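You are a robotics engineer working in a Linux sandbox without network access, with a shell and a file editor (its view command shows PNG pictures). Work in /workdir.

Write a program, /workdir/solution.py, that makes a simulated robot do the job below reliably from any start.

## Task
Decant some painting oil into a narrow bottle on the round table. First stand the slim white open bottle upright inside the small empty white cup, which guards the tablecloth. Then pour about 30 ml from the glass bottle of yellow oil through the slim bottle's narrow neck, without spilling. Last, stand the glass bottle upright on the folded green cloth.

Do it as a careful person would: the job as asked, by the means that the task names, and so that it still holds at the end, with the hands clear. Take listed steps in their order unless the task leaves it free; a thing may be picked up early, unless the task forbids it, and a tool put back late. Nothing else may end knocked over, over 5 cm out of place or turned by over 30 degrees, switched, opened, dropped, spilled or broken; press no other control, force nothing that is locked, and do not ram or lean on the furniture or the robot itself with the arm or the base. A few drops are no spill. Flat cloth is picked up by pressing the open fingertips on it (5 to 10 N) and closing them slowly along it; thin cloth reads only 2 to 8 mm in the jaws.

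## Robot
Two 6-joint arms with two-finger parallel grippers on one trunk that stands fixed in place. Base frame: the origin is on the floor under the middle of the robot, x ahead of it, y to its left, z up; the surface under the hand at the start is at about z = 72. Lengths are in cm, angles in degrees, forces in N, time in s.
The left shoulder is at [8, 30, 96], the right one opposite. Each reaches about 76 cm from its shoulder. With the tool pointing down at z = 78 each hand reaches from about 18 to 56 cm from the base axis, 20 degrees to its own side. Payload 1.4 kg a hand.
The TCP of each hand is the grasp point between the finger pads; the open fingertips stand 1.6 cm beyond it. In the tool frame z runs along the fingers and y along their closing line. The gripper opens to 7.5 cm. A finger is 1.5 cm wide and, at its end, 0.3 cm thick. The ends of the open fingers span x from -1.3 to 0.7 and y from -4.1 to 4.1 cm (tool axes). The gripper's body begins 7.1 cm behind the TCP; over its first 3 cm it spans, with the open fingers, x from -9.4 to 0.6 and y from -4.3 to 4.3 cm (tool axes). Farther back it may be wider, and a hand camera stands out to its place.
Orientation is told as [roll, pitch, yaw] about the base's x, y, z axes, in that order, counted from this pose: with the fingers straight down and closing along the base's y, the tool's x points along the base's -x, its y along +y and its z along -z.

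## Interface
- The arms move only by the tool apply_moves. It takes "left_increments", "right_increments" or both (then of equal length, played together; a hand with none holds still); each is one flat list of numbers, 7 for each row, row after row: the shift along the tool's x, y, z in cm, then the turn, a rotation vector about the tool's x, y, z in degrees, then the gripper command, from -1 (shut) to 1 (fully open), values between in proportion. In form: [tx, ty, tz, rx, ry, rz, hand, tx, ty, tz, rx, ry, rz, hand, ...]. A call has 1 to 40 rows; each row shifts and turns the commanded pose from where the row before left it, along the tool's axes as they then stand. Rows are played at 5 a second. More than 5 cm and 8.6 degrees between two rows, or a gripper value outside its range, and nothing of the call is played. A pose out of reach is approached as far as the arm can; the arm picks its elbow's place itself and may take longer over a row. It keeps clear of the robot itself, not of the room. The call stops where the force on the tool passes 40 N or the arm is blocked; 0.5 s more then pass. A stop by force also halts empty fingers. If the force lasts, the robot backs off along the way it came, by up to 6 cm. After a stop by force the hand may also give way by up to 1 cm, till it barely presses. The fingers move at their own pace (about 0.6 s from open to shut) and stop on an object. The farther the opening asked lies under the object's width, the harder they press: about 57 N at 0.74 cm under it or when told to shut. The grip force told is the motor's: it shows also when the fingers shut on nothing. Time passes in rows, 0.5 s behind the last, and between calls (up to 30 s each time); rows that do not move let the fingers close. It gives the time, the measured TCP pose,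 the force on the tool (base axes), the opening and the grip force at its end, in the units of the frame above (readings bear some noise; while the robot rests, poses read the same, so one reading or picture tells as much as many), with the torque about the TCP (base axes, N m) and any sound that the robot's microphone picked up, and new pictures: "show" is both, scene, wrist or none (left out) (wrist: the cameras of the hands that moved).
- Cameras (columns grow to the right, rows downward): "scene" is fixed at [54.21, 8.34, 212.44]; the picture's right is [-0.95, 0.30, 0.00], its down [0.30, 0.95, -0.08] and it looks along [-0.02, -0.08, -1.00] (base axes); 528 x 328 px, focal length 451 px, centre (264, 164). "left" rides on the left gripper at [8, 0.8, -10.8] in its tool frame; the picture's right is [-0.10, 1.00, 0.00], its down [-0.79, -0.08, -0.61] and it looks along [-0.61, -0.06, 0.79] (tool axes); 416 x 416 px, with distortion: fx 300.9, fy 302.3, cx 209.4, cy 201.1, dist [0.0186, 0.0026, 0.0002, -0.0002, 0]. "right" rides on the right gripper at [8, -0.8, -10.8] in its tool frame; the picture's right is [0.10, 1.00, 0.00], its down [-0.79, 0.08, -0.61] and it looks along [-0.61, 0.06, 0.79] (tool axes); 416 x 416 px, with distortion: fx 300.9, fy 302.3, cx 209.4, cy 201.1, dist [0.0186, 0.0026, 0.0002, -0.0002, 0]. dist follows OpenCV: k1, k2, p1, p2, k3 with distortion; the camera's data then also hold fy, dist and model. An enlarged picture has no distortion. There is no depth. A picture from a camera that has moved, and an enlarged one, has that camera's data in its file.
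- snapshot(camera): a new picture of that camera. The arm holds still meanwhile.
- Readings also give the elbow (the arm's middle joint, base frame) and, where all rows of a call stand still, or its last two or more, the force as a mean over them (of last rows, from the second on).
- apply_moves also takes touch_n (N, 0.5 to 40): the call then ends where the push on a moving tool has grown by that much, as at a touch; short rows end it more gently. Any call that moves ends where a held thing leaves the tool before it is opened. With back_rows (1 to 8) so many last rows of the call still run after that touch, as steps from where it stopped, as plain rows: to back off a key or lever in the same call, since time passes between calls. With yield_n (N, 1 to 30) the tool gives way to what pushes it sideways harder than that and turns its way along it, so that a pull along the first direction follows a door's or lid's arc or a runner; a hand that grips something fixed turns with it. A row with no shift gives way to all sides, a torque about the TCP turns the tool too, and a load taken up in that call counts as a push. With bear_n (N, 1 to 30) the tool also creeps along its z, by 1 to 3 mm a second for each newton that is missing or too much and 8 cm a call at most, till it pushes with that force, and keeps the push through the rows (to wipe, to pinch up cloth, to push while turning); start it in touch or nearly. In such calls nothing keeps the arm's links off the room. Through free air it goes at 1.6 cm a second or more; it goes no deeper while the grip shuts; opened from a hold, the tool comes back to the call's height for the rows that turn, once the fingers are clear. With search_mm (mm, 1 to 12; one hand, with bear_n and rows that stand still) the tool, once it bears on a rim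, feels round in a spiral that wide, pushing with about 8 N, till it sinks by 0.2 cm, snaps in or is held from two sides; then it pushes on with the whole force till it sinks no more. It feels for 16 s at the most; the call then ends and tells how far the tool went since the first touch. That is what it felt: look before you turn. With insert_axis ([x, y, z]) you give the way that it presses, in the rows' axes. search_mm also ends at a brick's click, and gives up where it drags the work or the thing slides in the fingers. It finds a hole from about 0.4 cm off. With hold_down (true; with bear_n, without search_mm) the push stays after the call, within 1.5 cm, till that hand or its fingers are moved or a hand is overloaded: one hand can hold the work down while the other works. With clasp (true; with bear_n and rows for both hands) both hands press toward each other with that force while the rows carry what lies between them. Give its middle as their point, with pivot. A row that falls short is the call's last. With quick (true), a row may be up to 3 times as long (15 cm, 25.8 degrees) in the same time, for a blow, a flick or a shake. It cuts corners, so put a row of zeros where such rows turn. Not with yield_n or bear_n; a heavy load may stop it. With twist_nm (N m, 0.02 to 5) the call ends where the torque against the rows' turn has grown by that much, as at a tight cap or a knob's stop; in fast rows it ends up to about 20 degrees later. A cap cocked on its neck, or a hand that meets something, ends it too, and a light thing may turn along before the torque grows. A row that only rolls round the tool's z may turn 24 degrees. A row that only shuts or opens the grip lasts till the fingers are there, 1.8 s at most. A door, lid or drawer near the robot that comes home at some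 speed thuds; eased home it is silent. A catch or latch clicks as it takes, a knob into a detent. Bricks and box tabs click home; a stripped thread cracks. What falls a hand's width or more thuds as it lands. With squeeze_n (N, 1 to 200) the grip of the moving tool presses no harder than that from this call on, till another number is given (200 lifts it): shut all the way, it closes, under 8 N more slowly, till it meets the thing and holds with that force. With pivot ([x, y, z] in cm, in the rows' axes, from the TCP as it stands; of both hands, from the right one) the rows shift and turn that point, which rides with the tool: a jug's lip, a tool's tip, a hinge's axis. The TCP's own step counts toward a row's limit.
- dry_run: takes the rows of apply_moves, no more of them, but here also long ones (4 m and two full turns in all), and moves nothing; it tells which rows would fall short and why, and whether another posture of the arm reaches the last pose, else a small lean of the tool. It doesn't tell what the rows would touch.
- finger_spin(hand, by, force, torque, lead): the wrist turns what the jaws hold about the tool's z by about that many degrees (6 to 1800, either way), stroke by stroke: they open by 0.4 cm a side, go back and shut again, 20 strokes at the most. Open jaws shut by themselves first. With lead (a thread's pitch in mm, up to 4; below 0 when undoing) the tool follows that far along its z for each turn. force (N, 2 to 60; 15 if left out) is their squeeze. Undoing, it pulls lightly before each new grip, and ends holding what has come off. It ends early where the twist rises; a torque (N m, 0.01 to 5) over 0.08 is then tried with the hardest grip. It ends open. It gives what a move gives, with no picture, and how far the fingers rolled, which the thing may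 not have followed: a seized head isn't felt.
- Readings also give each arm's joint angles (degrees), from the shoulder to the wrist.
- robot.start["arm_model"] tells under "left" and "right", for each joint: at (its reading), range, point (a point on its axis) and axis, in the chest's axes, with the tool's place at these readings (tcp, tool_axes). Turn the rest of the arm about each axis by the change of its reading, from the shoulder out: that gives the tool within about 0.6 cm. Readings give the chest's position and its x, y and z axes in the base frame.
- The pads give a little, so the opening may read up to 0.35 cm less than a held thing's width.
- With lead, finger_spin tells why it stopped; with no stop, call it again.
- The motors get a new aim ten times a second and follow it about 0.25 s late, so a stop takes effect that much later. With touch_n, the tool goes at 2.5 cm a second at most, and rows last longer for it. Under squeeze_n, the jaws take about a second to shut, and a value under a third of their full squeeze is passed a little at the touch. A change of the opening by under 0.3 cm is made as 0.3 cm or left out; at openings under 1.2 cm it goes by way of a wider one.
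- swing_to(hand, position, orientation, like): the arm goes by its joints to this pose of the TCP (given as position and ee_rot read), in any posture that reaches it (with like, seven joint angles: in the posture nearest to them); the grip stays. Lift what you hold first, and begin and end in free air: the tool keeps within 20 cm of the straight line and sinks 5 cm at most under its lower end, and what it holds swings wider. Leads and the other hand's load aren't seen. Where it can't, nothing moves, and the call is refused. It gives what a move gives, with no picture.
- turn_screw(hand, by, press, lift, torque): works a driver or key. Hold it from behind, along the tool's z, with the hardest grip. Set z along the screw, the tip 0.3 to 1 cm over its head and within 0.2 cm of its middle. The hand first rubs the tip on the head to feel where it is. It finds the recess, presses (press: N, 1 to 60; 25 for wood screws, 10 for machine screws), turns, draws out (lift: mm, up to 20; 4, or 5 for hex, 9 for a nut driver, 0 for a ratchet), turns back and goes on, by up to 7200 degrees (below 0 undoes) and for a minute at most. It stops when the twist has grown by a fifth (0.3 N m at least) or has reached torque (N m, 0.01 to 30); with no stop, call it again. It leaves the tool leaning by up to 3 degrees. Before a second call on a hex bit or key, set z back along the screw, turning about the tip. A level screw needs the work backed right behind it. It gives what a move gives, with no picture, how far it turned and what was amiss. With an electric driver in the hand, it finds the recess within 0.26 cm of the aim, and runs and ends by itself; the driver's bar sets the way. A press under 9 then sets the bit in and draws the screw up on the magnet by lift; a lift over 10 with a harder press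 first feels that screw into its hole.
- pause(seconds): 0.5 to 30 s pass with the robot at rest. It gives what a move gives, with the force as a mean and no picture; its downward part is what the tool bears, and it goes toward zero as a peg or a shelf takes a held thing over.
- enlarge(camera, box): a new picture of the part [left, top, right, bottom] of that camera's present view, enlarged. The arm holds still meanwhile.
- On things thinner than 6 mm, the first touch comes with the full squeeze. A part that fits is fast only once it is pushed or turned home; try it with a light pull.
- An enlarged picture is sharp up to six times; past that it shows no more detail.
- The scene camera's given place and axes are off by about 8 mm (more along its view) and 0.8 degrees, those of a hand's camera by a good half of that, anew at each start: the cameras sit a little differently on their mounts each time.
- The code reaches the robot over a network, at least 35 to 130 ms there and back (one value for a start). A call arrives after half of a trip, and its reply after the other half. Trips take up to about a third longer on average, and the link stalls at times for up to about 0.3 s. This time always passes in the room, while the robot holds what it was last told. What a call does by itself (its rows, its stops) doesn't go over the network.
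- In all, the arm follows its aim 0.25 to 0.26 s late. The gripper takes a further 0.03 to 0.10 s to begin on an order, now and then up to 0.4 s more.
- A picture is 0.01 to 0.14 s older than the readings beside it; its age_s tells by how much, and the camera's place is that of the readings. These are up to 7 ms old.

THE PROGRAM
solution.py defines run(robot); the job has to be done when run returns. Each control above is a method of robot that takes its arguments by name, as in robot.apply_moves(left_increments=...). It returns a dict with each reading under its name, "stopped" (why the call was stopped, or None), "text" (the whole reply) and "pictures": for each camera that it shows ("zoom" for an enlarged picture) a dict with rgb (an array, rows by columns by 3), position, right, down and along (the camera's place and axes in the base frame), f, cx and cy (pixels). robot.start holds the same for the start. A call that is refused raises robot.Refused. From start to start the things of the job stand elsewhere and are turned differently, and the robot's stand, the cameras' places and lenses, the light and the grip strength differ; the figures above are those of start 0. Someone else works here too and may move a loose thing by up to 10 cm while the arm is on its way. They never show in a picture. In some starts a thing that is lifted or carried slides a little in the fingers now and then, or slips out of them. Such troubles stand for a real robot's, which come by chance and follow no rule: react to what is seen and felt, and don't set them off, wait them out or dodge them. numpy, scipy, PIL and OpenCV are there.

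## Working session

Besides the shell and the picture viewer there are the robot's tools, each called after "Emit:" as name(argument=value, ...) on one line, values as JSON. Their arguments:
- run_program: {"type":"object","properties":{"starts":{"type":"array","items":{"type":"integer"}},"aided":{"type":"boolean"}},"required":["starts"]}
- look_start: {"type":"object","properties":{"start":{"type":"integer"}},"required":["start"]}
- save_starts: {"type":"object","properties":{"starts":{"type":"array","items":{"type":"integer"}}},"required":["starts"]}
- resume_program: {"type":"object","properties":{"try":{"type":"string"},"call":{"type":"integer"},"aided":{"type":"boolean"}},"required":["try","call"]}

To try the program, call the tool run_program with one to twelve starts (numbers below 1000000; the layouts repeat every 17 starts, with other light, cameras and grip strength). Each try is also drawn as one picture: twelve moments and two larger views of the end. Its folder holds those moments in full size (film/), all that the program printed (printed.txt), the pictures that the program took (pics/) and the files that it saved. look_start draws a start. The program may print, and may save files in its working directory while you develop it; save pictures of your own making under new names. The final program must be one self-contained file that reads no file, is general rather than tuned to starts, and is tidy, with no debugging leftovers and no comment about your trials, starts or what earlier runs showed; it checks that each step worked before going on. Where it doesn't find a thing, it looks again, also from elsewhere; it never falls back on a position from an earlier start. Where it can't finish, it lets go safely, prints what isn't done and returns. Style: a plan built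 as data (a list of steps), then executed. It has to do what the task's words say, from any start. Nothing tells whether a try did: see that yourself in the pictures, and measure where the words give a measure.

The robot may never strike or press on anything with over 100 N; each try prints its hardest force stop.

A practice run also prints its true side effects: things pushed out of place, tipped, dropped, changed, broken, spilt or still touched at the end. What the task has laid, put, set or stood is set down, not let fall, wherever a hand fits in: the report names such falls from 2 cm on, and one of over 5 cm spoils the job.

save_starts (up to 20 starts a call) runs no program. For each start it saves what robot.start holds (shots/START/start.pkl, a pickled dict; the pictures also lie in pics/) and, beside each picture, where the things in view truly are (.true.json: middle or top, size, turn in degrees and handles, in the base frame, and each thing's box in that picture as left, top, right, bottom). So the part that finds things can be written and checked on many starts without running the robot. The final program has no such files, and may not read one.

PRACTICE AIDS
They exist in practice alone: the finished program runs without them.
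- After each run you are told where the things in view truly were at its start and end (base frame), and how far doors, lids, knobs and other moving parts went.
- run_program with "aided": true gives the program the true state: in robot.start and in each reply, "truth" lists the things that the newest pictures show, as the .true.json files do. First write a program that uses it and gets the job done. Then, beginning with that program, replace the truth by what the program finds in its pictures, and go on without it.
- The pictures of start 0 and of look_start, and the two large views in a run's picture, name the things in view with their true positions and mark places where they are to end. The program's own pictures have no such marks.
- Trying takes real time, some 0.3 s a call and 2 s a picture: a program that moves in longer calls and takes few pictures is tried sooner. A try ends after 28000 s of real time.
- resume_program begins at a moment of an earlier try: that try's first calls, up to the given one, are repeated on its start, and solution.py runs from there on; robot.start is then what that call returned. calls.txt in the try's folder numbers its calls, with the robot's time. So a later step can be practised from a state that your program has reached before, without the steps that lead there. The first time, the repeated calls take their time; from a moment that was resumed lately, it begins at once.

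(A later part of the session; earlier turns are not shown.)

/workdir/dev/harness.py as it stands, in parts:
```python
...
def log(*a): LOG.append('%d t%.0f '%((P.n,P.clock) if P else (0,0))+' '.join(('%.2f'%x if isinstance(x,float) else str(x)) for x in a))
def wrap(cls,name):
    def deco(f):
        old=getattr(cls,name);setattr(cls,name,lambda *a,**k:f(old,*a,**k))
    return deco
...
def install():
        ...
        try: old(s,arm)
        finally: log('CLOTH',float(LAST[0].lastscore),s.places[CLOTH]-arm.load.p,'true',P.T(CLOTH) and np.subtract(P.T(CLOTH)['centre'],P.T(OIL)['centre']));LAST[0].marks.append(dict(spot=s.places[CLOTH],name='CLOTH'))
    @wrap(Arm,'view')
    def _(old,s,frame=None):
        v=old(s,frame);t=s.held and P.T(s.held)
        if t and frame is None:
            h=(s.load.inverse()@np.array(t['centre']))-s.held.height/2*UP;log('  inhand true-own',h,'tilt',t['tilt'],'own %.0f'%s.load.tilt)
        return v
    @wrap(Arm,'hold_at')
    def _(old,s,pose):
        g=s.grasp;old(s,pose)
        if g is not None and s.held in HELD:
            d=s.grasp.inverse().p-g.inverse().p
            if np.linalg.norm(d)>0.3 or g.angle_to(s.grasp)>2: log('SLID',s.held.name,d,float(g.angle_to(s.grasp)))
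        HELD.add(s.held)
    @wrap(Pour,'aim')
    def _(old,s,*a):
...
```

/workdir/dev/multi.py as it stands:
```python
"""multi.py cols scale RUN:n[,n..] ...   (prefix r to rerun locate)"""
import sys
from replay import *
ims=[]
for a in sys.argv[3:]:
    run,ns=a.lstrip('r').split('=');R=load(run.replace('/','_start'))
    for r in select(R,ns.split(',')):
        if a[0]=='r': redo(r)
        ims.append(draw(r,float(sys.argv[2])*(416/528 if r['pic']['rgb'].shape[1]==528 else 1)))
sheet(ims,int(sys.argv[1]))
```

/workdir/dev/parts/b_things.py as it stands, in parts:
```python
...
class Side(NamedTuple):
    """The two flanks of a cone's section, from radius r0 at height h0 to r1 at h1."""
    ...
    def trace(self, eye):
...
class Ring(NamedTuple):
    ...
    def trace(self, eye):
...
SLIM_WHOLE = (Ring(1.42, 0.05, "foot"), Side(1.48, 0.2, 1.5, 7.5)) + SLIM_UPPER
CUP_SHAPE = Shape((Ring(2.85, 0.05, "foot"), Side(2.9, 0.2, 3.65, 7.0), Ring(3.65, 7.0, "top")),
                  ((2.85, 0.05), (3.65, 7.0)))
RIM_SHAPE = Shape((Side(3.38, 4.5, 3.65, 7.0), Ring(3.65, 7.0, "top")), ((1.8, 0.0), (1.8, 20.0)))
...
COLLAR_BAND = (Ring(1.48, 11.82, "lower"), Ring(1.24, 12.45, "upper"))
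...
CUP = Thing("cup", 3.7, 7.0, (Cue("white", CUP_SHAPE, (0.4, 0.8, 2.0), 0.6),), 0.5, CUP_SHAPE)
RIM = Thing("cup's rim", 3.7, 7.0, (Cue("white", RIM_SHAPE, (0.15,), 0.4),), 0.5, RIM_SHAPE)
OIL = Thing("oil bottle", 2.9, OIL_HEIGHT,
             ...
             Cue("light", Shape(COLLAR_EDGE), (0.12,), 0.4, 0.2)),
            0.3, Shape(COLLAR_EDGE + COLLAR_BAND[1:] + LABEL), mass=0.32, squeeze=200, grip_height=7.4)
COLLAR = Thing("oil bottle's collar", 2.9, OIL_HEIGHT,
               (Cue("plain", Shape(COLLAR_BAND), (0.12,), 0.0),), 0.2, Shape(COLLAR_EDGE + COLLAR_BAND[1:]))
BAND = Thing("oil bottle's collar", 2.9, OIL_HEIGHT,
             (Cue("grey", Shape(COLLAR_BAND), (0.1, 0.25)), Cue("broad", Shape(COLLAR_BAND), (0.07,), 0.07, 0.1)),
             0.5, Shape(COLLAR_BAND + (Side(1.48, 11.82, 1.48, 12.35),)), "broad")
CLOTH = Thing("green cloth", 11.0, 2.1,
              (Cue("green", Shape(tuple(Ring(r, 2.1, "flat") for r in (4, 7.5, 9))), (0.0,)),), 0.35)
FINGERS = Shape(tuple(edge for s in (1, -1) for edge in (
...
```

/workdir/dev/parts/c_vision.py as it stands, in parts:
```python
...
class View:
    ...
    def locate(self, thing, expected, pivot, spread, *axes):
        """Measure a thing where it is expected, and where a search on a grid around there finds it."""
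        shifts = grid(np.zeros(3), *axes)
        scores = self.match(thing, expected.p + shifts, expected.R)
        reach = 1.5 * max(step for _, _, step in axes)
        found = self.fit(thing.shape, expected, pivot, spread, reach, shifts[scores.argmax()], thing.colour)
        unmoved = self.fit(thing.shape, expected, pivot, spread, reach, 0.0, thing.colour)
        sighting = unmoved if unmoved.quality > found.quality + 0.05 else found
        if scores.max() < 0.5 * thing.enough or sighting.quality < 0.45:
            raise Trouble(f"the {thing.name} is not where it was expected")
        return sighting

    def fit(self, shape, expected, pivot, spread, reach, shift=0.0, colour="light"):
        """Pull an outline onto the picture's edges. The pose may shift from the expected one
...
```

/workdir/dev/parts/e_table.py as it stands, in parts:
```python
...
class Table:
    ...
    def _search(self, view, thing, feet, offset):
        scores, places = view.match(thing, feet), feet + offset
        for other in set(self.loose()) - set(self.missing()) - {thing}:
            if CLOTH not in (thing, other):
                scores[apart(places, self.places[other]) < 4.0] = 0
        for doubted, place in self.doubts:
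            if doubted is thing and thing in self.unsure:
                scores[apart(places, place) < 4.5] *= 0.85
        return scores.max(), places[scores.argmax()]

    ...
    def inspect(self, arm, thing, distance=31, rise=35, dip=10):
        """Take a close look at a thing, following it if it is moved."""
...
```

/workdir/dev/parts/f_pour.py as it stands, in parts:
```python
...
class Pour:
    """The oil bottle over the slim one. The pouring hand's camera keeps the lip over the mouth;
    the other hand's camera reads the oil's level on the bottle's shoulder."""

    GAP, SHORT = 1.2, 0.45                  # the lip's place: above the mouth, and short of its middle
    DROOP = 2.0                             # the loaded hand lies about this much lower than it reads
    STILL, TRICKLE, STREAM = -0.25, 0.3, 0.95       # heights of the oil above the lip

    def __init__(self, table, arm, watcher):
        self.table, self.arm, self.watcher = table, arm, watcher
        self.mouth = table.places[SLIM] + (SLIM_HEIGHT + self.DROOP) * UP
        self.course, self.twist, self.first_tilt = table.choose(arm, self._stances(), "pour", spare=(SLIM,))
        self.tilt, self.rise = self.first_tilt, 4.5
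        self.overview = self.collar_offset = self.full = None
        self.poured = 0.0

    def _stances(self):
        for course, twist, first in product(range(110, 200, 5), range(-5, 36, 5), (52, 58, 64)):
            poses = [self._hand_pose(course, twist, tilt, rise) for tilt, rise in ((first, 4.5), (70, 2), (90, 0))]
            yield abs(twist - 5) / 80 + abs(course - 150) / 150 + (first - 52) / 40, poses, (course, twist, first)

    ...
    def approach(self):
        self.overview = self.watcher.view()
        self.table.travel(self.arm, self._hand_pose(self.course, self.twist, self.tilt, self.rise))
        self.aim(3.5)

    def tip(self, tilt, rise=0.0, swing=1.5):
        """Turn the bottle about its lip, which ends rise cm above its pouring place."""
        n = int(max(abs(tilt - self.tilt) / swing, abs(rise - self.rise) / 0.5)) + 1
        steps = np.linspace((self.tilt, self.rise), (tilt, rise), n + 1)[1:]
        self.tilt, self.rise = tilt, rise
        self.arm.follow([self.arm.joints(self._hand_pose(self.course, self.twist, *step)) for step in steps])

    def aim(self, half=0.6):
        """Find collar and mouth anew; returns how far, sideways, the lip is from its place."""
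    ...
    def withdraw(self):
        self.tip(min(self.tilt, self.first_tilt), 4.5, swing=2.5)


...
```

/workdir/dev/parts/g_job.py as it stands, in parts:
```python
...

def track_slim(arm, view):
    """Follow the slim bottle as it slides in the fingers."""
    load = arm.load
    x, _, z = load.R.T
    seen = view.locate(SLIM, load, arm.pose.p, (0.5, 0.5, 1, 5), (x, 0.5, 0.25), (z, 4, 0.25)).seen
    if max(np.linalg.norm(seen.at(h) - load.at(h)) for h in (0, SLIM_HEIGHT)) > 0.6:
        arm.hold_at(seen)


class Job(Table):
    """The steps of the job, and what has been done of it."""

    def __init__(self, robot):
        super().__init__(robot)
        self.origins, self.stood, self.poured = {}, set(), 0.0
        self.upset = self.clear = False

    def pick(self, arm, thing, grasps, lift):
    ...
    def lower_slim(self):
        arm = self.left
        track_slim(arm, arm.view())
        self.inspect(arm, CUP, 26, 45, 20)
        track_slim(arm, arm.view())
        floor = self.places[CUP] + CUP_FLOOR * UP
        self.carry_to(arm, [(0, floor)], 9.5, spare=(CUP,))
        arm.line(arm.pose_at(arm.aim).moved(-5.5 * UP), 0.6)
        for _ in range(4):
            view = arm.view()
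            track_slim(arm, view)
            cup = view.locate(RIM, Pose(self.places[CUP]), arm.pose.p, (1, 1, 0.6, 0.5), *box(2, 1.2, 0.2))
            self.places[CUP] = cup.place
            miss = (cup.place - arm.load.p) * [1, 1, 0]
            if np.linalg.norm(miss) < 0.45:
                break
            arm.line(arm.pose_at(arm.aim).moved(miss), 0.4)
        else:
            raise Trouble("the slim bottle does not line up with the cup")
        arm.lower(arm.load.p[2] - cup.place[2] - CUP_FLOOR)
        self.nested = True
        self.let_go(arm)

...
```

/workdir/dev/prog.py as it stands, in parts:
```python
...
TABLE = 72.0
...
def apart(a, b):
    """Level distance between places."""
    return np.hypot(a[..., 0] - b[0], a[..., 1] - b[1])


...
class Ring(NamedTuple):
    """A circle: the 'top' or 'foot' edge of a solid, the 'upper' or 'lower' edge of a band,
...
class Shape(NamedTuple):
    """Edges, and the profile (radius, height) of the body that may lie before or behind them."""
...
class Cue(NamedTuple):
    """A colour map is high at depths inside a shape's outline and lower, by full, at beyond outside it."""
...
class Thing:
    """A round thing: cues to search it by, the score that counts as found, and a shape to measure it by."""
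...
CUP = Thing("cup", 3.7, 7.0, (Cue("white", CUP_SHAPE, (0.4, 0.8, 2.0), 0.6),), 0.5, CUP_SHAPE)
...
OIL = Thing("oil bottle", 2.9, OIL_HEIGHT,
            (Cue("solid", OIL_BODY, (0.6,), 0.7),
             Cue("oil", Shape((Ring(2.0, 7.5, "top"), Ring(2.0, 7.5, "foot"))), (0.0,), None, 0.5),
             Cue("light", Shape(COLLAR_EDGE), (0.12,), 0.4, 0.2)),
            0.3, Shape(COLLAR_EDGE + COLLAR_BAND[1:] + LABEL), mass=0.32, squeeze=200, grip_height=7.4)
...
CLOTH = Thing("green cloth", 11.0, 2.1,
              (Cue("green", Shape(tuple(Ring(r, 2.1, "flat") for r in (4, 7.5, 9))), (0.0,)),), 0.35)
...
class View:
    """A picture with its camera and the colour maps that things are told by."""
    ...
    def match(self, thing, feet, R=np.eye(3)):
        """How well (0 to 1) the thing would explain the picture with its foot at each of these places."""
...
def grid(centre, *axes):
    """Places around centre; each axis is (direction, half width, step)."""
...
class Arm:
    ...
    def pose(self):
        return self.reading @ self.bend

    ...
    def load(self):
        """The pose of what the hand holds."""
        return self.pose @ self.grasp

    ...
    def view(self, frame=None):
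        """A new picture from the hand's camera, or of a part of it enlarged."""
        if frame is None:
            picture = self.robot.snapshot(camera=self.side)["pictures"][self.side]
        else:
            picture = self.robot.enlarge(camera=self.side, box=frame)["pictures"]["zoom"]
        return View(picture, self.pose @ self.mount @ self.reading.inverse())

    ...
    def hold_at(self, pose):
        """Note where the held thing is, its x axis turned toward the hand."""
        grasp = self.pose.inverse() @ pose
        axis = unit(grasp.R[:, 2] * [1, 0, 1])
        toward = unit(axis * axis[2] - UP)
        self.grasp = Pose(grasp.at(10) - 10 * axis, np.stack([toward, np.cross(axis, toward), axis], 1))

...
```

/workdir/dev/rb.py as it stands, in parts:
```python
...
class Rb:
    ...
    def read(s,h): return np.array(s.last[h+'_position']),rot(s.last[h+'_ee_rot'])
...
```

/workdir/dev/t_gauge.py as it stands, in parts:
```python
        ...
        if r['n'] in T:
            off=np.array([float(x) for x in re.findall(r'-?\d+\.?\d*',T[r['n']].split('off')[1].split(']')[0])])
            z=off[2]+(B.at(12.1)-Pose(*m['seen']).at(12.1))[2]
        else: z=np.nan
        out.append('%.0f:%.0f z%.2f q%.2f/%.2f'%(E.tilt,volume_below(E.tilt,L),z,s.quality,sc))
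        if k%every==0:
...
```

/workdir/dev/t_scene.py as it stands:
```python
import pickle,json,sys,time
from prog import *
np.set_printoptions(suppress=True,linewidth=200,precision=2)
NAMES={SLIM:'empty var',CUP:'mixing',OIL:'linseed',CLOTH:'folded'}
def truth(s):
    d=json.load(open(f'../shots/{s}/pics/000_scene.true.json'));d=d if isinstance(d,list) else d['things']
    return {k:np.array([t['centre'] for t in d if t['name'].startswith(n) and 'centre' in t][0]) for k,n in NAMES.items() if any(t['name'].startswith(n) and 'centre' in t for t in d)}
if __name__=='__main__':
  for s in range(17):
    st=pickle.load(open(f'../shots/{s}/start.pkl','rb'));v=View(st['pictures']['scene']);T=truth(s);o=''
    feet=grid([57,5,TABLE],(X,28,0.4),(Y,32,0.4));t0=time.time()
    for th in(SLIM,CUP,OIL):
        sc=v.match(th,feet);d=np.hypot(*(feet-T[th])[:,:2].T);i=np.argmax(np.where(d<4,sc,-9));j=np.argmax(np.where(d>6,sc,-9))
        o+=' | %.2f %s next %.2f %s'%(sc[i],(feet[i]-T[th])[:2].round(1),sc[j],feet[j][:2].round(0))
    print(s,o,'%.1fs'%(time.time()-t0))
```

```bash
cd /workdir/dev; cut -c1-200 ../runs/019_start0/trace.txt | sed -n '3,100p' | grep -v "^[0-9]* t[0-9]* [lr] [0-9] at"; echo; cut -c1-200 ../runs/019_start4/trace.txt | head -36
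```

```text
0 t0 ## find the things
1 t0 survey 0.64 0.81 0.92 0.55 oil  [45.5  9.5]e[ 1.1 -0.2] cup [58.5 11.5]e[ 0.9 -0.2] slim [68. 18.]e[0.7 0. ] gree [ 53.5 -10. ]e[ 0.7 -0.3]
1 t0 ## pick up the slim bottle
2 t9 l 12 at [55.4 20.2 92. ] err [ 0.02 -0.    0.01] dq [ 0.   0.  -0.1  0.1  0.  -0.2] sl 22 op 7.50
3 t9 watch 0.65 0.72 0.92 0.55 oil  [45.5  9.5]e[ 1.1 -0.2] cup [58.5 11. ]e[0.9 0.3] slim [68. 18.]e[0.7 0. ] gree [ 53.5 -10. ]e[ 0.7 -0.3]
4 t9   see SLIM sc 0.60 q 0.95 (0.56 0.95) d [-0.84 -0.17 -0.2 ] lean [ 1. -2. -0.] true-place [1.54 0.17 0.2 ]
5 t14 l 13 at [60.2 19.3 88.6] err [-0.06  0.07 -0.27] dq [ 0.   0.3 -0.1  0.3  0.1  0. ] sl 32 op 7.50
6 t14   see SLIM sc 0.79 q 0.87 (0.87 0.89) d [ 0.73  0.08 -0.54] lean [0.9 1.  0. ] true-place [0.81 0.09 0.74]
8 t16   see SLIM sc 0.68 q 0.80 (0.75 0.80) d [0.35 0.04 0.34] lean [-0.   0.1  0. ] true-place [0.46 0.05 0.4 ]
10 t19   see SLIM sc 0.52 q 0.88 (0.76 0.88) d [ 0.36  0.16 -0.04] lean [ 0.1  0.1 -0. ] true-place [ 0.1  -0.11  0.44]
12 t25 GRIP 2.89 [0.04 0.07 9.97] bend [ 1.73  0.5  -1.19]
13 t29 l 14 at [68.7 18.2 92.2] err [ 0.09  0.09 -0.39] dq [ 0.2  0.5 -0.1 -0.2 -0.2 -0. ] sl 6 op 2.89
13 t29 ## stand the slim bottle in the cup
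14 t29   inhand true-own [-0.09  0.14  0.4 ] tilt 1 own 0
14 t29   see SLIM sc 0.69 q 0.74 (0.74 0.69) d [-0.19 -0.02 -2.62] lean [ 0.4 -0.7  0. ] true-place [ 0.28 -0.11  3.01]
14 t29 SLID slim bottle [-0.18 -0.03  2.62] 0.58
15 t36 l 29 at [55.3 18.3 87.9] err [-0.02  0.18 -0.24] dq [ 0.1  0.3 -0.   0.1  0.1  0.2] sl 25 op 2.88
16 t36 watch 0.65 0.63 0.55 oil  [44.7  9.3]e[ 1.9 -0. ] cup [57.7 10.8]e[1.7 0.5] gree [ 52.7 -10.2]e[ 1.5 -0.1]
17 t36   inhand true-own [-0.34  0.11  2.61] tilt 16 own 17
17 t36   see CUP sc 0.72 q 0.78 (0.78 0.78) d [ 1.59  0.41 -0.15] lean [-0.4  1.8  0. ] true-place [0.15 0.06 0.15]
18 t36   inhand true-own [-0.25  0.15  2.7 ] tilt 16 own 16
18 t36   see SLIM sc 0.79 q 0.63 (0.63 0.63) d [ 0.06 -0.12  0.07] lean [-0.1 -1.4 -0.1] true-place [ 2.66 -1.26  1.87]
20 t47 l 34 at [59.3 11.2 94.4] err [-0.07  0.    0.09] dq [-0.  -0.  -0.3  0.5 -0.  -0.1] sl 22 op 2.88
21 t50 l 10 at [59.4 11.  89. ] err [ 0.08 -0.13  0.12] dq [-0.1 -0.  -0.1 -0.2 -0.1  0. ] sl 27 op 2.88
22 t50   inhand true-own [-0.13  0.18  2.73] tilt 0 own 0
22 t50   see SLIM sc 0.76 q 0.73 (0.73 0.71) d [ 0.05 -0.04  0.07] lean [-0.  -1.3  0. ] true-place [-0.04 -0.14  2.66]
22 t50   see RIM sc 0.78 q 1.00 (1.00 1.00) d [0.37 0.28 0.11] lean [-0. -0. -0.] true-place [-0.23 -0.22  0.04]
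24 t52   inhand true-own [-0.22  0.16  2.81] tilt 0 own 0
24 t52   see SLIM sc 0.75 q 0.73 (0.73 0.75) d [ 0.07 -0.04  0.05] lean [-0.1 -1.2  0. ] true-place [ 0.12 -0.19  2.76]
24 t52   see RIM sc 0.85 q 0.98 (0.98 0.98) d [-0.03  0.01 -0.02] lean [ 0. -0.  0.] true-place [-0.19 -0.23  0.06]
40 t79 ## see that it stands upright
41 t82 l 10 at [50.8 21.2 87.2] err [ 0.04 -0.09  0.01] dq [-0.2 -0.1  0.2 -0.5  0.4 -0.4] sl 34 op 7.46
42 t82   see CUP sc 0.84 q 0.89 (0.89 0.89) d [-0.49 -0.35  0.  ] lean [-0.3  0.3 -0. ] true-place [0.29 0.12 0.05]
42 t82   see NECK sc 0.46 q 0.69 (0.69 0.18) d [0.49 0.36 0.06] lean [ 0.1  0.  -0. ] 
42 t82 ## pick up the oil bottle
43 t87 l 16 at [30.9 32.9 99. ] err [-0.14 -0.08 -0.05] dq [-0.  -0.1  0.2  0.1 -0.3  0.1] sl 9 op 7.46
44 t92 r 21 at [36.   0.1 91.9] err [-0.13 -0.03 -0.13] dq [0.  0.1 0.1 0.1 0.2 0.2] sl 35 op 7.50
45 t92 watch 0.63 0.60 0.55 oil  [46.3  9.7]e[ 0.3 -0.4] cup [59.1 11.2]e[0.3 0.1] gree [54.3 -9.8]e[-0.1 -0.5]
46 t92   see OIL sc 0.62 q 0.86 (0.86 0.86) d [ 0.13 -0.6  -0.2 ] lean [-0.3 -1.3 -0. ] true-place [0.22 0.15 0.2 ]
47 t102 r 29 at [48.7  2.1 85.9] err [ 0.   -0.01  0.03] dq [ 0.1 -0.5  0.6 -0.5 -0.4  0. ] sl 12 op 7.50
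48 t102   see OIL sc 0.58 q 0.97 (0.97 0.97) d [0.29 0.17 0.37] lean [ 1.4 -0.6 -0. ] true-place [-0.07 -0.01 -0.17]
50 t105   see OIL sc 0.75 q 0.97 (0.97 0.97) d [-0.06  0.16  0.04] lean [-0.3 -0.   0. ] true-place [-0.   -0.17 -0.21]
52 t107   see OIL sc 0.53 q 0.97 (0.97 0.97) d [ 0.02  0.08 -0.  ] lean [-0. -0.  0.] true-place [-0.02 -0.25 -0.21]
54 t111 GRIP 5.73 [-0.03  0.1   7.78] bend [-0.36 -0.12  1.24]
56 t114   inhand true-own [ 0.25 -0.03 -0.33] tilt 1 own 0
56 t114   see COLLAR sc 0.72 q 0.98 (0.98 0.98) d [0.21 0.01 0.03] lean [-0.  0. -0.] 
56 t114 ## pour 30 ml into the slim bottle
57 t114 watch 0.59 0.30 cup [59.2 10.6]e[0.2 0.7] gree [ 54.4 -10.4]e[-0.2  0.1]
58 t119 l 16 at [53.8 23.6 85.7] err [ 0.3   0.05 -0.03] dq [ 0.   0.5 -0.8  0.1 -0.   0.2] sl 33 op 7.46
59 t119   see CUP sc 0.85 q 0.90 (0.90 0.90) d [-0.04  0.53  0.22] lean [0.5 0.8 0. ] true-place [ 0.2   0.19 -0.17]
59 t119   see NECK sc 0.51 q 0.74 (0.74 0.28) d [ 0.66  0.33 -0.08] lean [-0.3 -0.   0. ] 
61 t122   see CUP sc 0.84 q 0.89 (0.89 0.89) d [0.   0.08 0.07] lean [0.4 0.2 0. ] true-place [ 0.2   0.11 -0.24]
61 t122   see NECK sc 0.57 q 0.78 (0.78 0.29) d [0.65 0.33 0.01] lean [-0.2  0.1  0. ] 
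61 t122 STANCE 165 5 58 watch [-11.96  25.29  -0.47]
65 t141 r 72 at [66.1  9.7 91.9] err [-0.18 -0.09 -0.7 ] dq [-0.   0.1  0.5  0.3  0.1 -0.1] sl 12 op 5.62
66 t141   inhand true-own [ 0.4  -0.35 -0.11] tilt 57 own 57
66 t141   see COLLAR sc 0.87 q 0.98 (0.98 0.98) d [ 0.09 -0.13 -0.13] lean [0. 0. 0.] 
66 t141   see NECK sc 0.06 q 0.90 (0.21 0.90) d [ 0.63  0.03 -1.54] lean [-0.1 -0.   0. ] 
66 t141 ## setback: the slim bottle's neck is not where it was expected
66 t141 ## free the hands after a setback
68 t150 l 14 at [30.9 33.  99.1] err [-0.1  -0.05  0.14] dq [ 0.1 -0.5  0.2  0.  -0.3  0.2] sl 8 op 7.46
70 t165 r 61 at [ 37.2 -20.9  92.2] err [ 0.23 -0.11  0.31] dq [ 0.  -0.5 -0.6  0.4 -0.5 -0.1] sl 14 op 5.62
70 t165 ## pour 30 ml into the slim bottle
71 t165 watch 0.66 0.55 cup [59.2 11.2]e[0.2 0.1] gree [ 54.4 -10.4]e[-0.2  0.1]
72 t170 l 16 at [53.7 24.3 86. ] err [0.07 0.11 0.06] dq [ 0.  -0.1 -0.  -0.1  0.3 -0.1] sl 32 op 7.46
73 t170   see CUP sc 0.84 q 0.89 (0.89 0.89) d [ 0.05 -0.02  0.14] lean [0.7 0.3 0. ] true-place [ 0.15  0.13 -0.38]
73 t170   see NECK sc 0.55 q 0.78 (0.78 0.25) d [0.6  0.5  0.12] lean [-0.1 -0.1 -0. ] 
75 t173   see CUP sc 0.85 q 0.89 (0.89 0.89) d [-0.04 -0.08  0.06] lean [ 0.1 -0.1 -0. ] true-place [ 0.19  0.21 -0.44]
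75 t173   see NECK sc 0.58 q 0.79 (0.79 0.24) d [0.64 0.4  0.03] lean [-0.3  0.  -0. ] 
75 t173 STANCE 165 5 58 watch [-11.98  25.57  -0.36]
78 t188 r 62 at [66.1 10.1 92.6] err [ 0.   -0.1  -0.61] dq [-0.   0.3  0.2  0.1 -0.3  0.1] sl 12 op 5.62
79 t188   inhand true-own [ 0.27 -0.23 -0.29] tilt 57 own 58

0 t0 mount left [ 0.28 -0.25 -0.04]
0 t0 mount right [-0.15 -0.07  0.07]
0 t0 ## find the things
1 t0 survey 0.67 0.82 0.68 0.56 oil  [ 41. -13.]e[ 2.8 -0.4] cup [62.   1.5]e[ 2.6 -0.4] slim [70. 12.]e[ 2.7 -0.5] gree [ 56.5 -22.5]e[3.9 1.6]
1 t0 ## pick up the slim bottle
2 t10 l 18 at [57.3 15.2 92.1] err [0.02 0.13 0.  ] dq [ 0.2 -0.2  0.3 -0.3 -0.1 -0. ] sl 14 op 7.49
3 t10 watch 0.67 0.80 0.73 0.56 oil  [ 41. -13.]e[ 2.8 -0.4] cup [62.   1.5]e[ 2.6 -0.4] slim [70. 12.]e[ 2.7 -0.5] gree [ 57.5 -20.5]e[ 2.9 -0.4]
4 t10   see SLIM sc 0.52 q 0.97 (0.44 0.97) d [ 1.23 -0.37 -0.7 ] lean [-0.1 -0.1 -0. ] true-place [ 1.47 -0.13  0.7 ]
5 t17 l 22 at [62.8 13.8 85.8] err [-0.15 -0.18 -0.49] dq [-0.2  0.5 -0.   0.1 -0.  -0. ] sl 35 op 7.49
6 t17   see SLIM sc 0.62 q 0.71 (0.71 0.58) d [ 1.39 -0.08 -0.51] lean [1.2 1.2 0. ] true-place [ 0.08 -0.05  1.21]
7 t20 l 6 at [68.2 12.6 83.1] err [-0.05 -0.11  0.2 ] dq [-0.2 -0.3  0.1  0.2  0.3 -0.1] sl 28 op 7.49
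8 t20   see SLIM sc 0.36 q 0.59 (0.53 0.59) d [ 0.29  0.01 -0.23] lean [0.2 0.2 0. ] true-place [-0.21 -0.06  1.44]
9 t22 l 5 at [72.9 11.6 80.8] err [0.01 0.02 0.29] dq [ 0.  -0.5  0.5 -0.4 -0.1  0.1] sl 16 op 7.49
10 t22   see SLIM sc 0.24 q 0.66 (0.16 0.66) d [0.27 0.1  0.07] lean [0. 0. 0.] true-place [-0.49 -0.17  1.38]
10 t22 ## setback: the slim bottle is not where it was expected
10 t22 ## free the hands after a setback
11 t25 l 9 at [70.4 12.3 89.5] err [ 0.11  0.03 -0.33] dq [ 0.1  0.5 -0.3 -0.2 -0.   0. ] sl 21 op 7.49
12 t31 l 26 at [30.8 33.1 99.2] err [-0.17  0.1   0.23] dq [ 0.2 -0.3 -0.2  0.5  0.   0.2] sl 9 op 7.49
13 t34 r 11 at [ 30.9 -32.9  99. ] err [-0.1   0.09 -0.03] dq [ 0.2 -0.2  0.2 -0.  -0.   0.1] sl 10 op 7.49
13 t34 ## find the things
14 t34 survey 0.60 oil  [ 42.2 -13.4]e[ 1.6 -0. ] cup [63.2  1.1]e[ 1.4 -0. ] slim [71.2 11.6]e[ 1.5 -0.1] gree [ 58.7 -20.9]e[ 1.7 -0. ]
14 t34 ## pick up the slim bottle
15 t41 l 19 at [55.5 15.7 94.1] err [ 0.13  0.16 -0.33] dq [ 0.3  0.2  0.3 -0.5 -0.2  0.1] sl 15 op 7.49
16 t41 watch 0.67 0.80 0.73 0.59 oil  [ 42.2 -13.4]e[ 1.6 -0. ] cup [63.2  1.1]e[ 1.4 -0. ] slim [71.2 11.6]e[ 1.5 -0.1] gree [ 58.7 -21.4]e[1.7 0.5]
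17 t41   see SLIM sc 0.79 q 0.95 (0.95 0.95) d [ 0.14  0.1  -0.61] lean [-1.1 -0.8  0. ] true-place [ 1.33 -0.23  0.61]
18 t48 l 23 at [63.2 13.9 87. ] err [ 0.13 -0.17  0.63] dq [-0.1 -0.5 -0.2  0.1 -0.  -0.2] sl 35 op 7.49
19 t48   see SLIM sc 0.59 q 0.76 (0.76 0.70) d [ 1.31 -0.   -0.74] lean [0.9 0.9 0. ] true-place [ 0.02 -0.22  1.35]
20 t50 l 6 at [68.2 12.9 82.8] err [-0.06  0.02  0.  ] dq [-0.  -0.1  0.3 -0.1  0.2 -0.1] sl 27 op 7.49
21 t50   see SLIM sc 0.35 q 0.55 (0.55 0.55) d [ 0.29 -0.13 -0.06] lean [-0.1  0.1 -0. ] true-place [-0.28 -0.09  1.41]
22 t52 l 5 at [73.  11.4 80.6] err [ 0.04 -0.16 -0.02] dq [-0.1  0.2 -0.  -0.4 -0.3  0. ] sl 16 op 7.49
23 t52   see SLIM sc 0.22 q 0.68 (0.08 0.68) d [ 0.15 -0.05  0.08] lean [ 0.1  0.  -0. ] true-place [-0.42 -0.04  1.33]
23 t52 ## setback: the slim bottle is not where it was expected
23 t52 ## free the hands after a setback
24 t55 l 9 at [70.2 12.4 89.3] err [-0.19  0.07 -0.58] dq [ 0.   0.2  0.4  0.  -0.2  0.1] sl 21 op 7.49
25 t62 l 26 at [30.8 33.  99.1] err [-0.18  0.02  0.08] dq [-0.1 -0.2  0.1  0.3  0.2  0.2] sl 9 op 7.49
25 t62 ## find the things
```

```bash
cd /workdir/dev; python multi.py 4 0.85 019/0=10,14,17,22,42,66 019/4=6,8,10,14,16 2>&1 | tail -3
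```

```text
(no output)
```

View /workdir/dev/m.png

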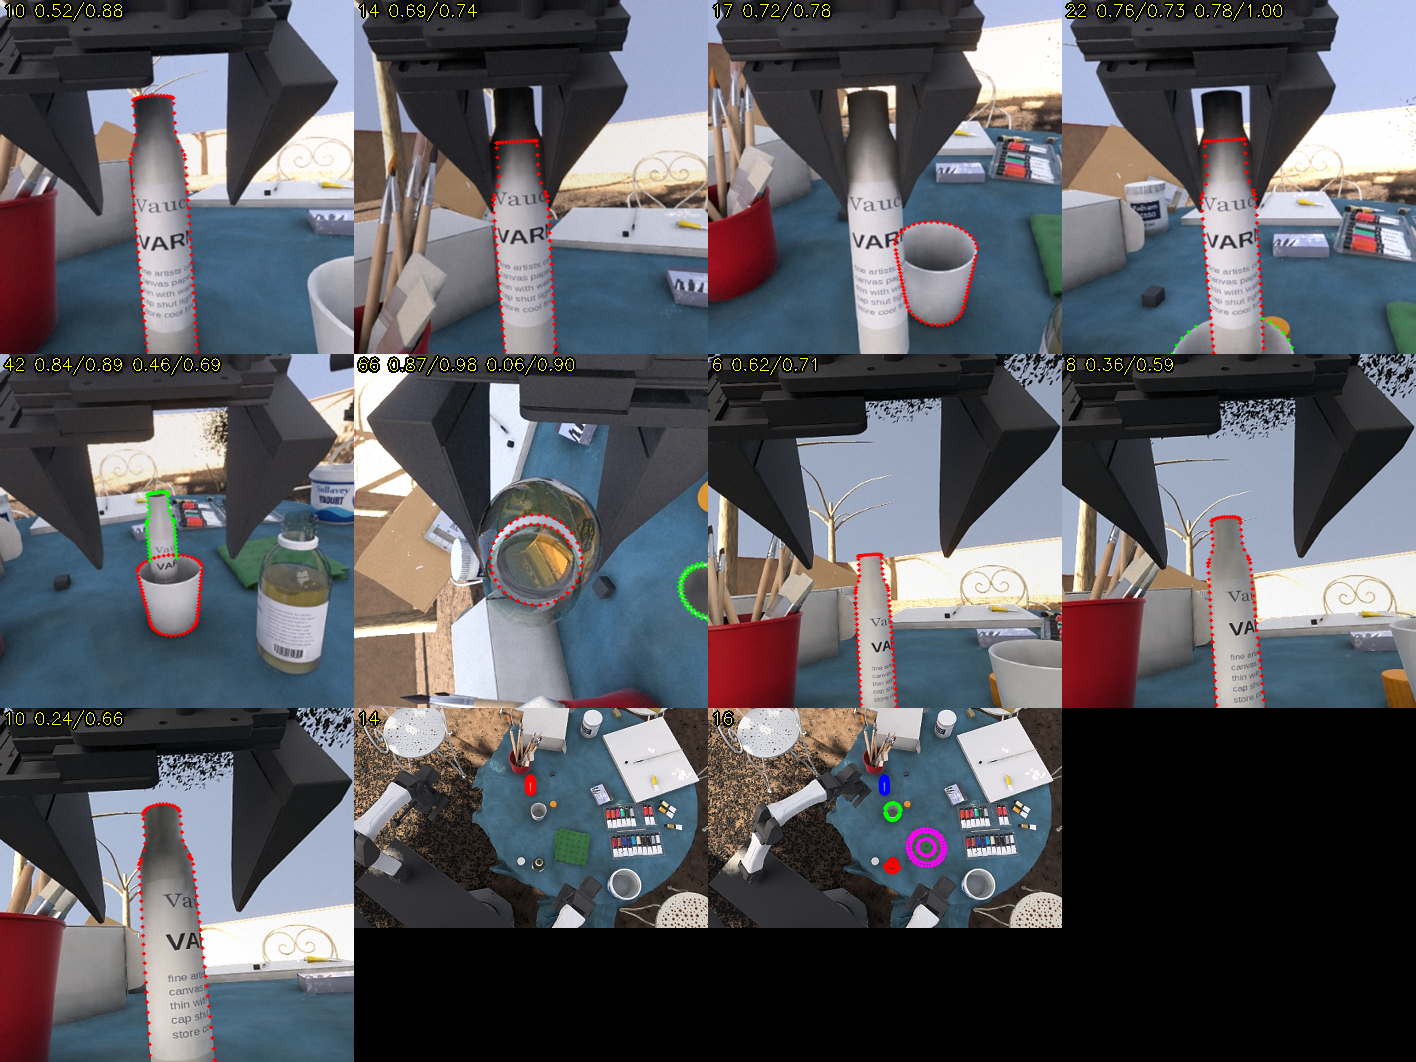

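```bash
cd /workdir/dev; cat > t_cloth.py <<'E'
import pickle
from prog import *
from t_scene import truth
np.set_printoptions(suppress=True,linewidth=220,precision=2)
V=[(View(pickle.load(open(f'../shots/{s}/start.pkl','rb'))['pictures']['scene']),truth(s)) for s in range(17)]
offs=[]
for v,T in V:
    o=[]
    for th in(OIL,CUP):
        feet=grid([*T[th][:2],TABLE],(X,4,.25),(Y,4,.25));o.append((feet[v.match(th,feet).argmax()]-T[th])[:2])
    offs.append(np.mean(o,0))
for rings in((4,7.5,9),(4,7,8),(3,6,7.5),(3,6,8,9),(5,8),(4,8.5)):
    th=Thing('c',11,2.1,(Cue("green", Shape(tuple(Ring(r, 2.1, "flat") for r in rings)), (0.0,)),),.35);E=[];S=[];N=[]
    for (v,T),o in zip(V,offs):
        feet=grid([*T[CLOTH][:2],TABLE],(X,20,.5),(Y,20,.5));sc=v.match(th,feet);E.append(np.hypot(*((feet[sc.argmax()]-T[CLOTH])[:2]-o)));S.append(sc.max());N.append(sc[apart(feet,T[CLOTH])>12].max())
    print(rings,np.round(E,1),'sc %.2f-%.2f next %.2f'%(min(S),max(S),max(N)))
E
python t_cloth.py
```

```text
(4, 7.5, 9) [0.1 0.2 1.  0.7 0.4 0.5 0.5 0.1 0.6 0.5 0.2 0.3 0.4 1.6 0.9 0.2 0.1] sc 0.50-0.62 next 0.24
(4, 7, 8) [0.5 0.2 0.5 0.7 0.4 0.3 0.8 0.4 0.8 0.9 0.2 0.5 0.4 0.9 0.2 0.2 0.1] sc 0.77-0.92 next 0.25
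(3, 6, 7.5) [0.1 0.6 0.4 0.7 0.4 0.5 0.8 0.1 1.2 0.5 0.6 0.3 0.4 0.8 0.8 0.2 0.1] sc 0.91-1.00 next 0.24
(3, 6, 8, 9) [1.5 1.  1.4 1.7 2.4 1.  1.5 1.1 1.5 1.9 0.9 1.6 0.4 2.2 0.6 1.3 1.7] sc 0.53-0.65 next 0.24
(5, 8) [0.8 0.2 0.5 0.7 0.1 0.3 0.8 0.4 1.  0.9 0.2 0.5 0.4 0.9 0.2 0.2 0.8] sc 0.71-0.88 next 0.25
(4, 8.5) [1.2 1.  0.9 1.8 2.  0.8 1.8 1.5 1.  1.4 0.6 1.4 1.1 1.8 0.2 0.9 1.2] sc 0.57-0.67 next 0.25
```

```bash
cd /workdir/dev; python - <<'E'
def sub(f,a,b):
    s=open(f).read();assert s.count(a)==1,(f,a,s.count(a));open(f,'w').write(s.replace(a,b))
f='parts/b_things.py'
sub(f,'for r in (4, 7.5, 9))), (0.0,)),), 0.35)','for r in (4, 7, 8))), (0.0,)),), 0.45)')
sub(f,'grip_height=7.4','grip_height=7.1')
sub(f,'(0.12,), 0.0),), 0.2, Shape','(0.12,), 0.0),), 0.6, Shape')
sub(f,'''             0.5, Shape(COLLAR_BAND + (Side''','''             0.8, Shape(COLLAR_BAND + (Side''')
sub(f,'0.4),), 0.5, RIM_SHAPE)','0.4),), 0.8, RIM_SHAPE)')
sub(f,'''CUP_SHAPE = Shape((Ring''','''SLIM_FLANKS = Shape((Side(1.48, 0.5, 1.5, 8.0),))
CUP_SHAPE = Shape((Ring''')
sub('parts/c_vision.py','scores.max() < 0.5 * thing.enough','scores.max() < 0.3 * thing.enough')
f='parts/e_table.py'
sub(f,'''                scores[apart(places, place) < 4.5] *= 0.85
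        return scores.max(), places[scores.argmax()]''','''                trust[apart(places, place) < 4.5] *= 0.85
        best = np.argmax(scores + (scores > thing.enough) * trust * 10 * scores)
        return scores[best], places[best]''')
sub(f,'''        scores, places = view.match(thing, feet), feet + offset
''','''        """The best match among these places, those that a close look has not confirmed counting less."""
        scores, places, trust = view.match(thing, feet), feet + offset, np.ones(len(feet))
''')
f='parts/g_job.py'
s=open(f).read()
a=s.index('def track_slim(');b=s.index('class Job(')
s=s[:a]+'''def track_slim(arm, view):
    """Follow the slim bottle as it turns in the fingers, by its flanks."""
    flanks = view.fit(SLIM_FLANKS, arm.load, arm.pose.p, (0.3, 0.3, 0.1, 6), 0.7)
    if flanks.quality > 0.6 and np.linalg.norm(flanks.seen.p - arm.load.p) > 0.7:
        arm.hold_at(flanks.seen)


'''+s[b:]
open(f,'w').write(s)
sub(f,'''        track_slim(arm, arm.view())
        self.inspect(arm, CUP, 26, 45, 20)''','''        self.inspect(arm, CUP, 26, 45, 20)''')
f='parts/f_pour.py'
sub(f,'''    DROOP = 2.0                             # the loaded hand lies about this much lower than it reads
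''','''    DROOP, HOVER = 2.0, 3.0                 # the loaded hand lies lower than it reads; it arrives this high
''')
sub(f,'self.tilt, self.rise = self.first_tilt, 4.5','self.tilt, self.rise = self.first_tilt, self.HOVER')
sub(f,'((first, 4.5), (70, 2), (90, 0))','((first, self.HOVER), (70, 2), (90, 0))')
sub(f,'''        self.aim(3.5)
''','''        try:
            self.aim(3.5)
        except Trouble:
            self.tip(self.tilt, self.HOVER / 2)
            self.aim(3.5)
''')
sub(f,'self.first_tilt), 4.5, swing','self.first_tilt), self.HOVER + 1, swing')
f='harness.py'
sub(f,"    @wrap(Arm,'hold_at')","""    oldt=prog.track_slim
    def ts(arm,view):
        E=arm.load;oldt(arm,view);f=view.lastfit;log('  flanks q',float(f.quality),'foot',(f.seen.p-E.p)@E.R,'d',(f.place-E.p)@E.R)
    prog.track_slim=ts
    @wrap(Arm,'hold_at')""")
E
./build.sh; python t_harness.py | cut -c1-100
```

```text
reached first move ['0 t0 mount left [ 0.39 -0.51 -0.3 ]', '0 t0 mount right [-0.33  0.52  0.61]', '
```

Emit:
run_program(starts=[0,4], aided=true)

```text
start 0: the program ran to its end; ended at 212 s after 126 calls; force stops 0; side effects: none; picture: runs/020_start0/film.png
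truly, at the start (base frame, cm): empty varnish bottle middle [68.7, 18.0, 79.5], turned -38.0 degrees; mixing cup top [59.4, 11.3, 72.4], turned -166.0 degrees; linseed oil bottle middle [46.6, 9.3, 79.1], turned 124.0 degrees; folded cleaning cloth middle [54.2, -10.3, 73.0], turned -43.0 degrees; water tub middle [50.3, -41.3, 78.2], turned -153.0 degrees; mixing cup middle [59.4, 11.3, 75.5], turned -166.0 degrees; paint tube middle [65.2, -30.9, 72.7], turned 130.0 degrees; paint tube middle [66.8, -32.6, 72.7], turned 130.0 degrees; white bottle cap middle [33.9, 1.4, 73.1], turned -135.0 degrees; tube cap middle [68.8, -27.8, 73.1], turned 130.0 degrees; paint tube middle [68.4, -34.3, 72.7], turned 130.0 degrees; narrow white paintbrush middle [72.8, 28.8, 79.2], turned -157.0 degrees; tube cap middle [70.4, -29.6, 73.1], turned 130.0 degrees; paint tube middle [69.7, -36.3, 72.7], turned 130.0 degrees; tube cap middle [72.0, -31.3, 73.1], turned 130.0 degrees; red brush pot middle [73.8, 30.3, 77.0], turned -135.0 degrees
truly, at the end (base frame, cm): empty varnish bottle middle [60.2, 10.7, 79.9], turned -50.0 degrees; mixing cup top [59.4, 11.3, 72.4], turned -166.0 degrees; linseed oil bottle middle [54.1, -9.6, 81.2], turned 106.0 degrees; folded cleaning cloth middle [54.2, -10.3, 73.0], turned -43.0 degrees; water tub middle [50.3, -41.3, 78.2], turned -153.0 degrees; white bottle cap middle [33.9, 1.4, 73.1], turned -135.0 degrees; mixing cup middle [59.4, 11.3, 75.5], turned -166.0 degrees; paint tube middle [65.2, -30.9, 72.7], turned 130.0 degrees; paint tube middle [66.8, -32.6, 72.7], turned 130.0 degrees
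done, with about 29 ml poured

start 4: the program ran to its end; ended at 192 s after 121 calls; force stops 0; side effects: none; picture: runs/020_start4/film.png
truly, at the start (base frame, cm): empty varnish bottle middle [72.7, 11.5, 79.5], turned 6.0 degrees; mixing cup top [64.6, 1.1, 72.4], turned 15.0 degrees; linseed oil bottle middle [43.8, -13.4, 79.1], turned 117.0 degrees; folded cleaning cloth middle [60.4, -20.9, 73.0], turned -155.0 degrees; water tub middle [57.4, -48.4, 78.2], turned -153.0 degrees; white bottle cap middle [41.0, -5.7, 73.1], turned -135.0 degrees; paint tube middle [72.3, -37.9, 72.7], turned 130.0 degrees; paint tube middle [73.9, -39.7, 72.7], turned 130.0 degrees; tube cap middle [75.9, -34.9, 73.1], turned 130.0 degrees; mixing cup middle [64.6, 1.1, 75.5], turned 15.0 degrees; paint tube middle [75.4, -41.4, 72.7], turned 130.0 degrees; narrow white paintbrush middle [79.8, 21.7, 79.2], turned -157.0 degrees; paint tube middle [76.8, -43.4, 72.7], turned 130.0 degrees; red brush pot middle [80.9, 23.2, 77.0], turned -135.0 degrees; wide orange flat paintbrush middle [83.1, 28.8, 83.9], turned -107.0 degrees; paint tube middle [78.5, -45.0, 72.7], turned 130.0 degrees
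truly, at the end (base frame, cm): empty varnish bottle middle [65.4, 1.2, 79.9], turned -7.0 degrees; mixing cup top [64.6, 1.1, 72.4], turned 15.0 degrees; linseed oil bottle middle [59.8, -18.7, 81.2], turned 104.0 degrees; folded cleaning cloth middle [60.4, -20.9, 73.0], turned -155.0 degrees; water tub middle [57.4, -48.4, 78.2], turned -153.0 degrees; white bottle cap middle [41.0, -5.7, 73.1], turned -135.0 degrees
done, with about 27 ml poured
```

```bash
cd /workdir/dev; cat > brief.py <<'E'
"""brief.py RUN...: the gist of traces."""
import sys,glob,re
import numpy as np
np.set_printoptions(suppress=True,precision=2,linewidth=200)
def nums(s): return [float(x) for x in re.findall(r'-?\d+\.?\d*',s)]
for run in sys.argv[1:]:
  for f in sorted(glob.glob(f'/workdir/runs/{run}*/trace.txt'),key=lambda f:nums(f)):
    L=open(f).read().split('\n');print('=====',f.split('/')[-2],*[l for l in L if re.match(r'\d+ t\d+',l)][-1].split()[:2],*[' '.join(l.split()[3:6]) for l in L if 'STANCE' in l],'grips',*['%.2f@%.1f'%(nums(l)[2],nums(l)[5]) for l in L if 'GRIP' in l and len(nums(l))>8])
    G=[];A=[];Q={};head=-9;first=None
    for l in L:
        if any(k in l for k in('MOVED','TEXT','Error','SLID')) or ('##' in l and ':' in l): print('  ',l[:170])
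        m=re.search(r'see (\w+) sc ([\d.]+) q ([\d.]+)',l)
        if m: Q.setdefault(m[1],[]).append((float(m[3]),float(m[2]),l.split()[0]))
        if 'GAUGE' in l and l[0].isdigit():
            G.append(nums(l[l.index('tilt'):]))
            if G[-1][2]>0.15 and last: A.append(last)
        if 'AIM' in l and 'true' in l and l[0].isdigit():
            v=nums(l[l.index('gap'):]);last=v[:4]+v[7:11];first=first or last
    print('   q',' '.join('%s %.2f@%s/%.2f'%(k,min(v)[0],min(v)[2],min(x[1] for x in v)) for k,v in Q.items()))
    if G: print('   V',' '.join('%.0f:%.0f'%(x[0],x[3]) for x in G),'maxhead %.2f'%max(x[2] for x in G))
    if A:
        a=np.array(A);print('   gap',a[:,4:7].mean(0),'min',a[:,4:7].min(0),'max',a[:,4:7].max(0),'true-own',(a[:,4:8]-a[:,:4]).mean(0),'first',np.array(first[4:7]))
E
python brief.py 020; grep -h "flanks\|RIM\|CLOTH" ../runs/020*/trace.txt | cut -c1-160
```

```text
===== 020_start0 126 t212 165 5 58 grips 2.90@9.9 5.72@7.2
   q SLIM 0.73@10/0.55 CUP 0.74@16/0.70 RIM 1.00@20/1.00 NECK 0.58@51/0.06 OIL 0.88@38/0.48 COLLAR 0.82@100/0.86 BAND 0.64@108/0.57
   V 58:199 63:200 68:200 71:200 71:200 71:200 71:200 73:198 75:198 76:197 77:195 78:191 78:186 79:184 80:179 80:174 81:169 70:171 70:170 70:171 maxhead 0.52
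   gap [-0.43  0.07  1.26] min [-0.45  0.01  1.16] max [-0.37  0.15  1.34] true-own [ 0.01  0.04  0.11 -0.58] first [0.32 0.08 4.99]
===== 020_start4 121 t192 150 15 58 grips 2.91@9.9 5.64@7.0
   57 t124 SLID oil bottle [-0.26 -0.02  0.21] 0.08
   111 t167 SLID oil bottle [-0.04  0.05  0.33] 0.05
   117 t178 MOVED linseed oil bottle [ 59.4 -19.7  81.4] -> [ 59.8 -18.7  81.2] tilt 0
   q SLIM 0.55@8/0.22 CUP 0.75@16/0.72 RIM 0.90@20/0.67 NECK 0.69@51/0.20 OIL 0.80@38/0.45 COLLAR 0.72@88/0.39 BAND 0.92@58/0.87
   V 58:195 63:194 68:193 72:194 72:193 72:194 72:194 74:192 76:191 77:190 78:188 79:185 79:184 80:179 81:174 81:171 82:166 72:167 72:167 72:167 maxhead 0.60
   gap [-0.37 -0.25  1.33] min [-0.47 -0.37  0.87] max [-0.24 -0.07  1.89] true-own [ 0.07 -0.25  0.21 -1.57] first [ 0.21 -0.33  5.7 ]
17 t38   flanks q 0.73 foot [-0.16  0.06  0.02] d [-0.07  0.09  0.02]
20 t50   flanks q 0.94 foot [-0.16  0.16  0.  ] d [ 0.04  0.21 -0.  ]
20 t50   see RIM sc 1.00 q 1.00 (1.00 1.00) d [ 0.37 -0.03  0.06] lean [ 0.2 -0.1 -0. ] true-place [-0.18 -0.02  0.11]
22 t52   flanks q 0.96 foot [-0.2  0.1  0. ] d [ 0.04  0.14 -0.  ]
22 t52   see RIM sc 1.00 q 1.00 (1.00 1.00) d [ 0.04  0.09 -0.03] lean [ 0.2 -0.1 -0. ] true-place [-0.22 -0.11  0.14]
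113 t185 CLOTH 0.39 [ 0.3   0.03 -9.29] true [  0.2  -0.6 -15.3]
17 t39   flanks q 0.79 foot [ 0.19 -0.08  0.02] d [-0.04 -0.12  0.02]
20 t49   flanks q 0.64 foot [ 0.2  -0.03  0.  ] d [-0.05 -0.08  0.  ]
20 t49   see RIM sc 0.75 q 0.90 (0.90 0.45) d [ 0.6   0.43 -0.52] lean [ 0.  -0.1  0. ] true-place [-0.69 -0.47  0.88]
22 t51   flanks q 0.71 foot [ 0.17 -0.13  0.  ] d [-0.08 -0.17 -0.  ]
22 t51   see RIM sc 0.67 q 1.00 (1.00 1.00) d [ 0.21 -0.05 -0.03] lean [-0. -0. -0.] true-place [-0.89 -0.42  0.91]
110 t167 CLOTH 0.36 [ 0.94  0.24 -9.26] true [  1.1  -1.1 -14.3]
```

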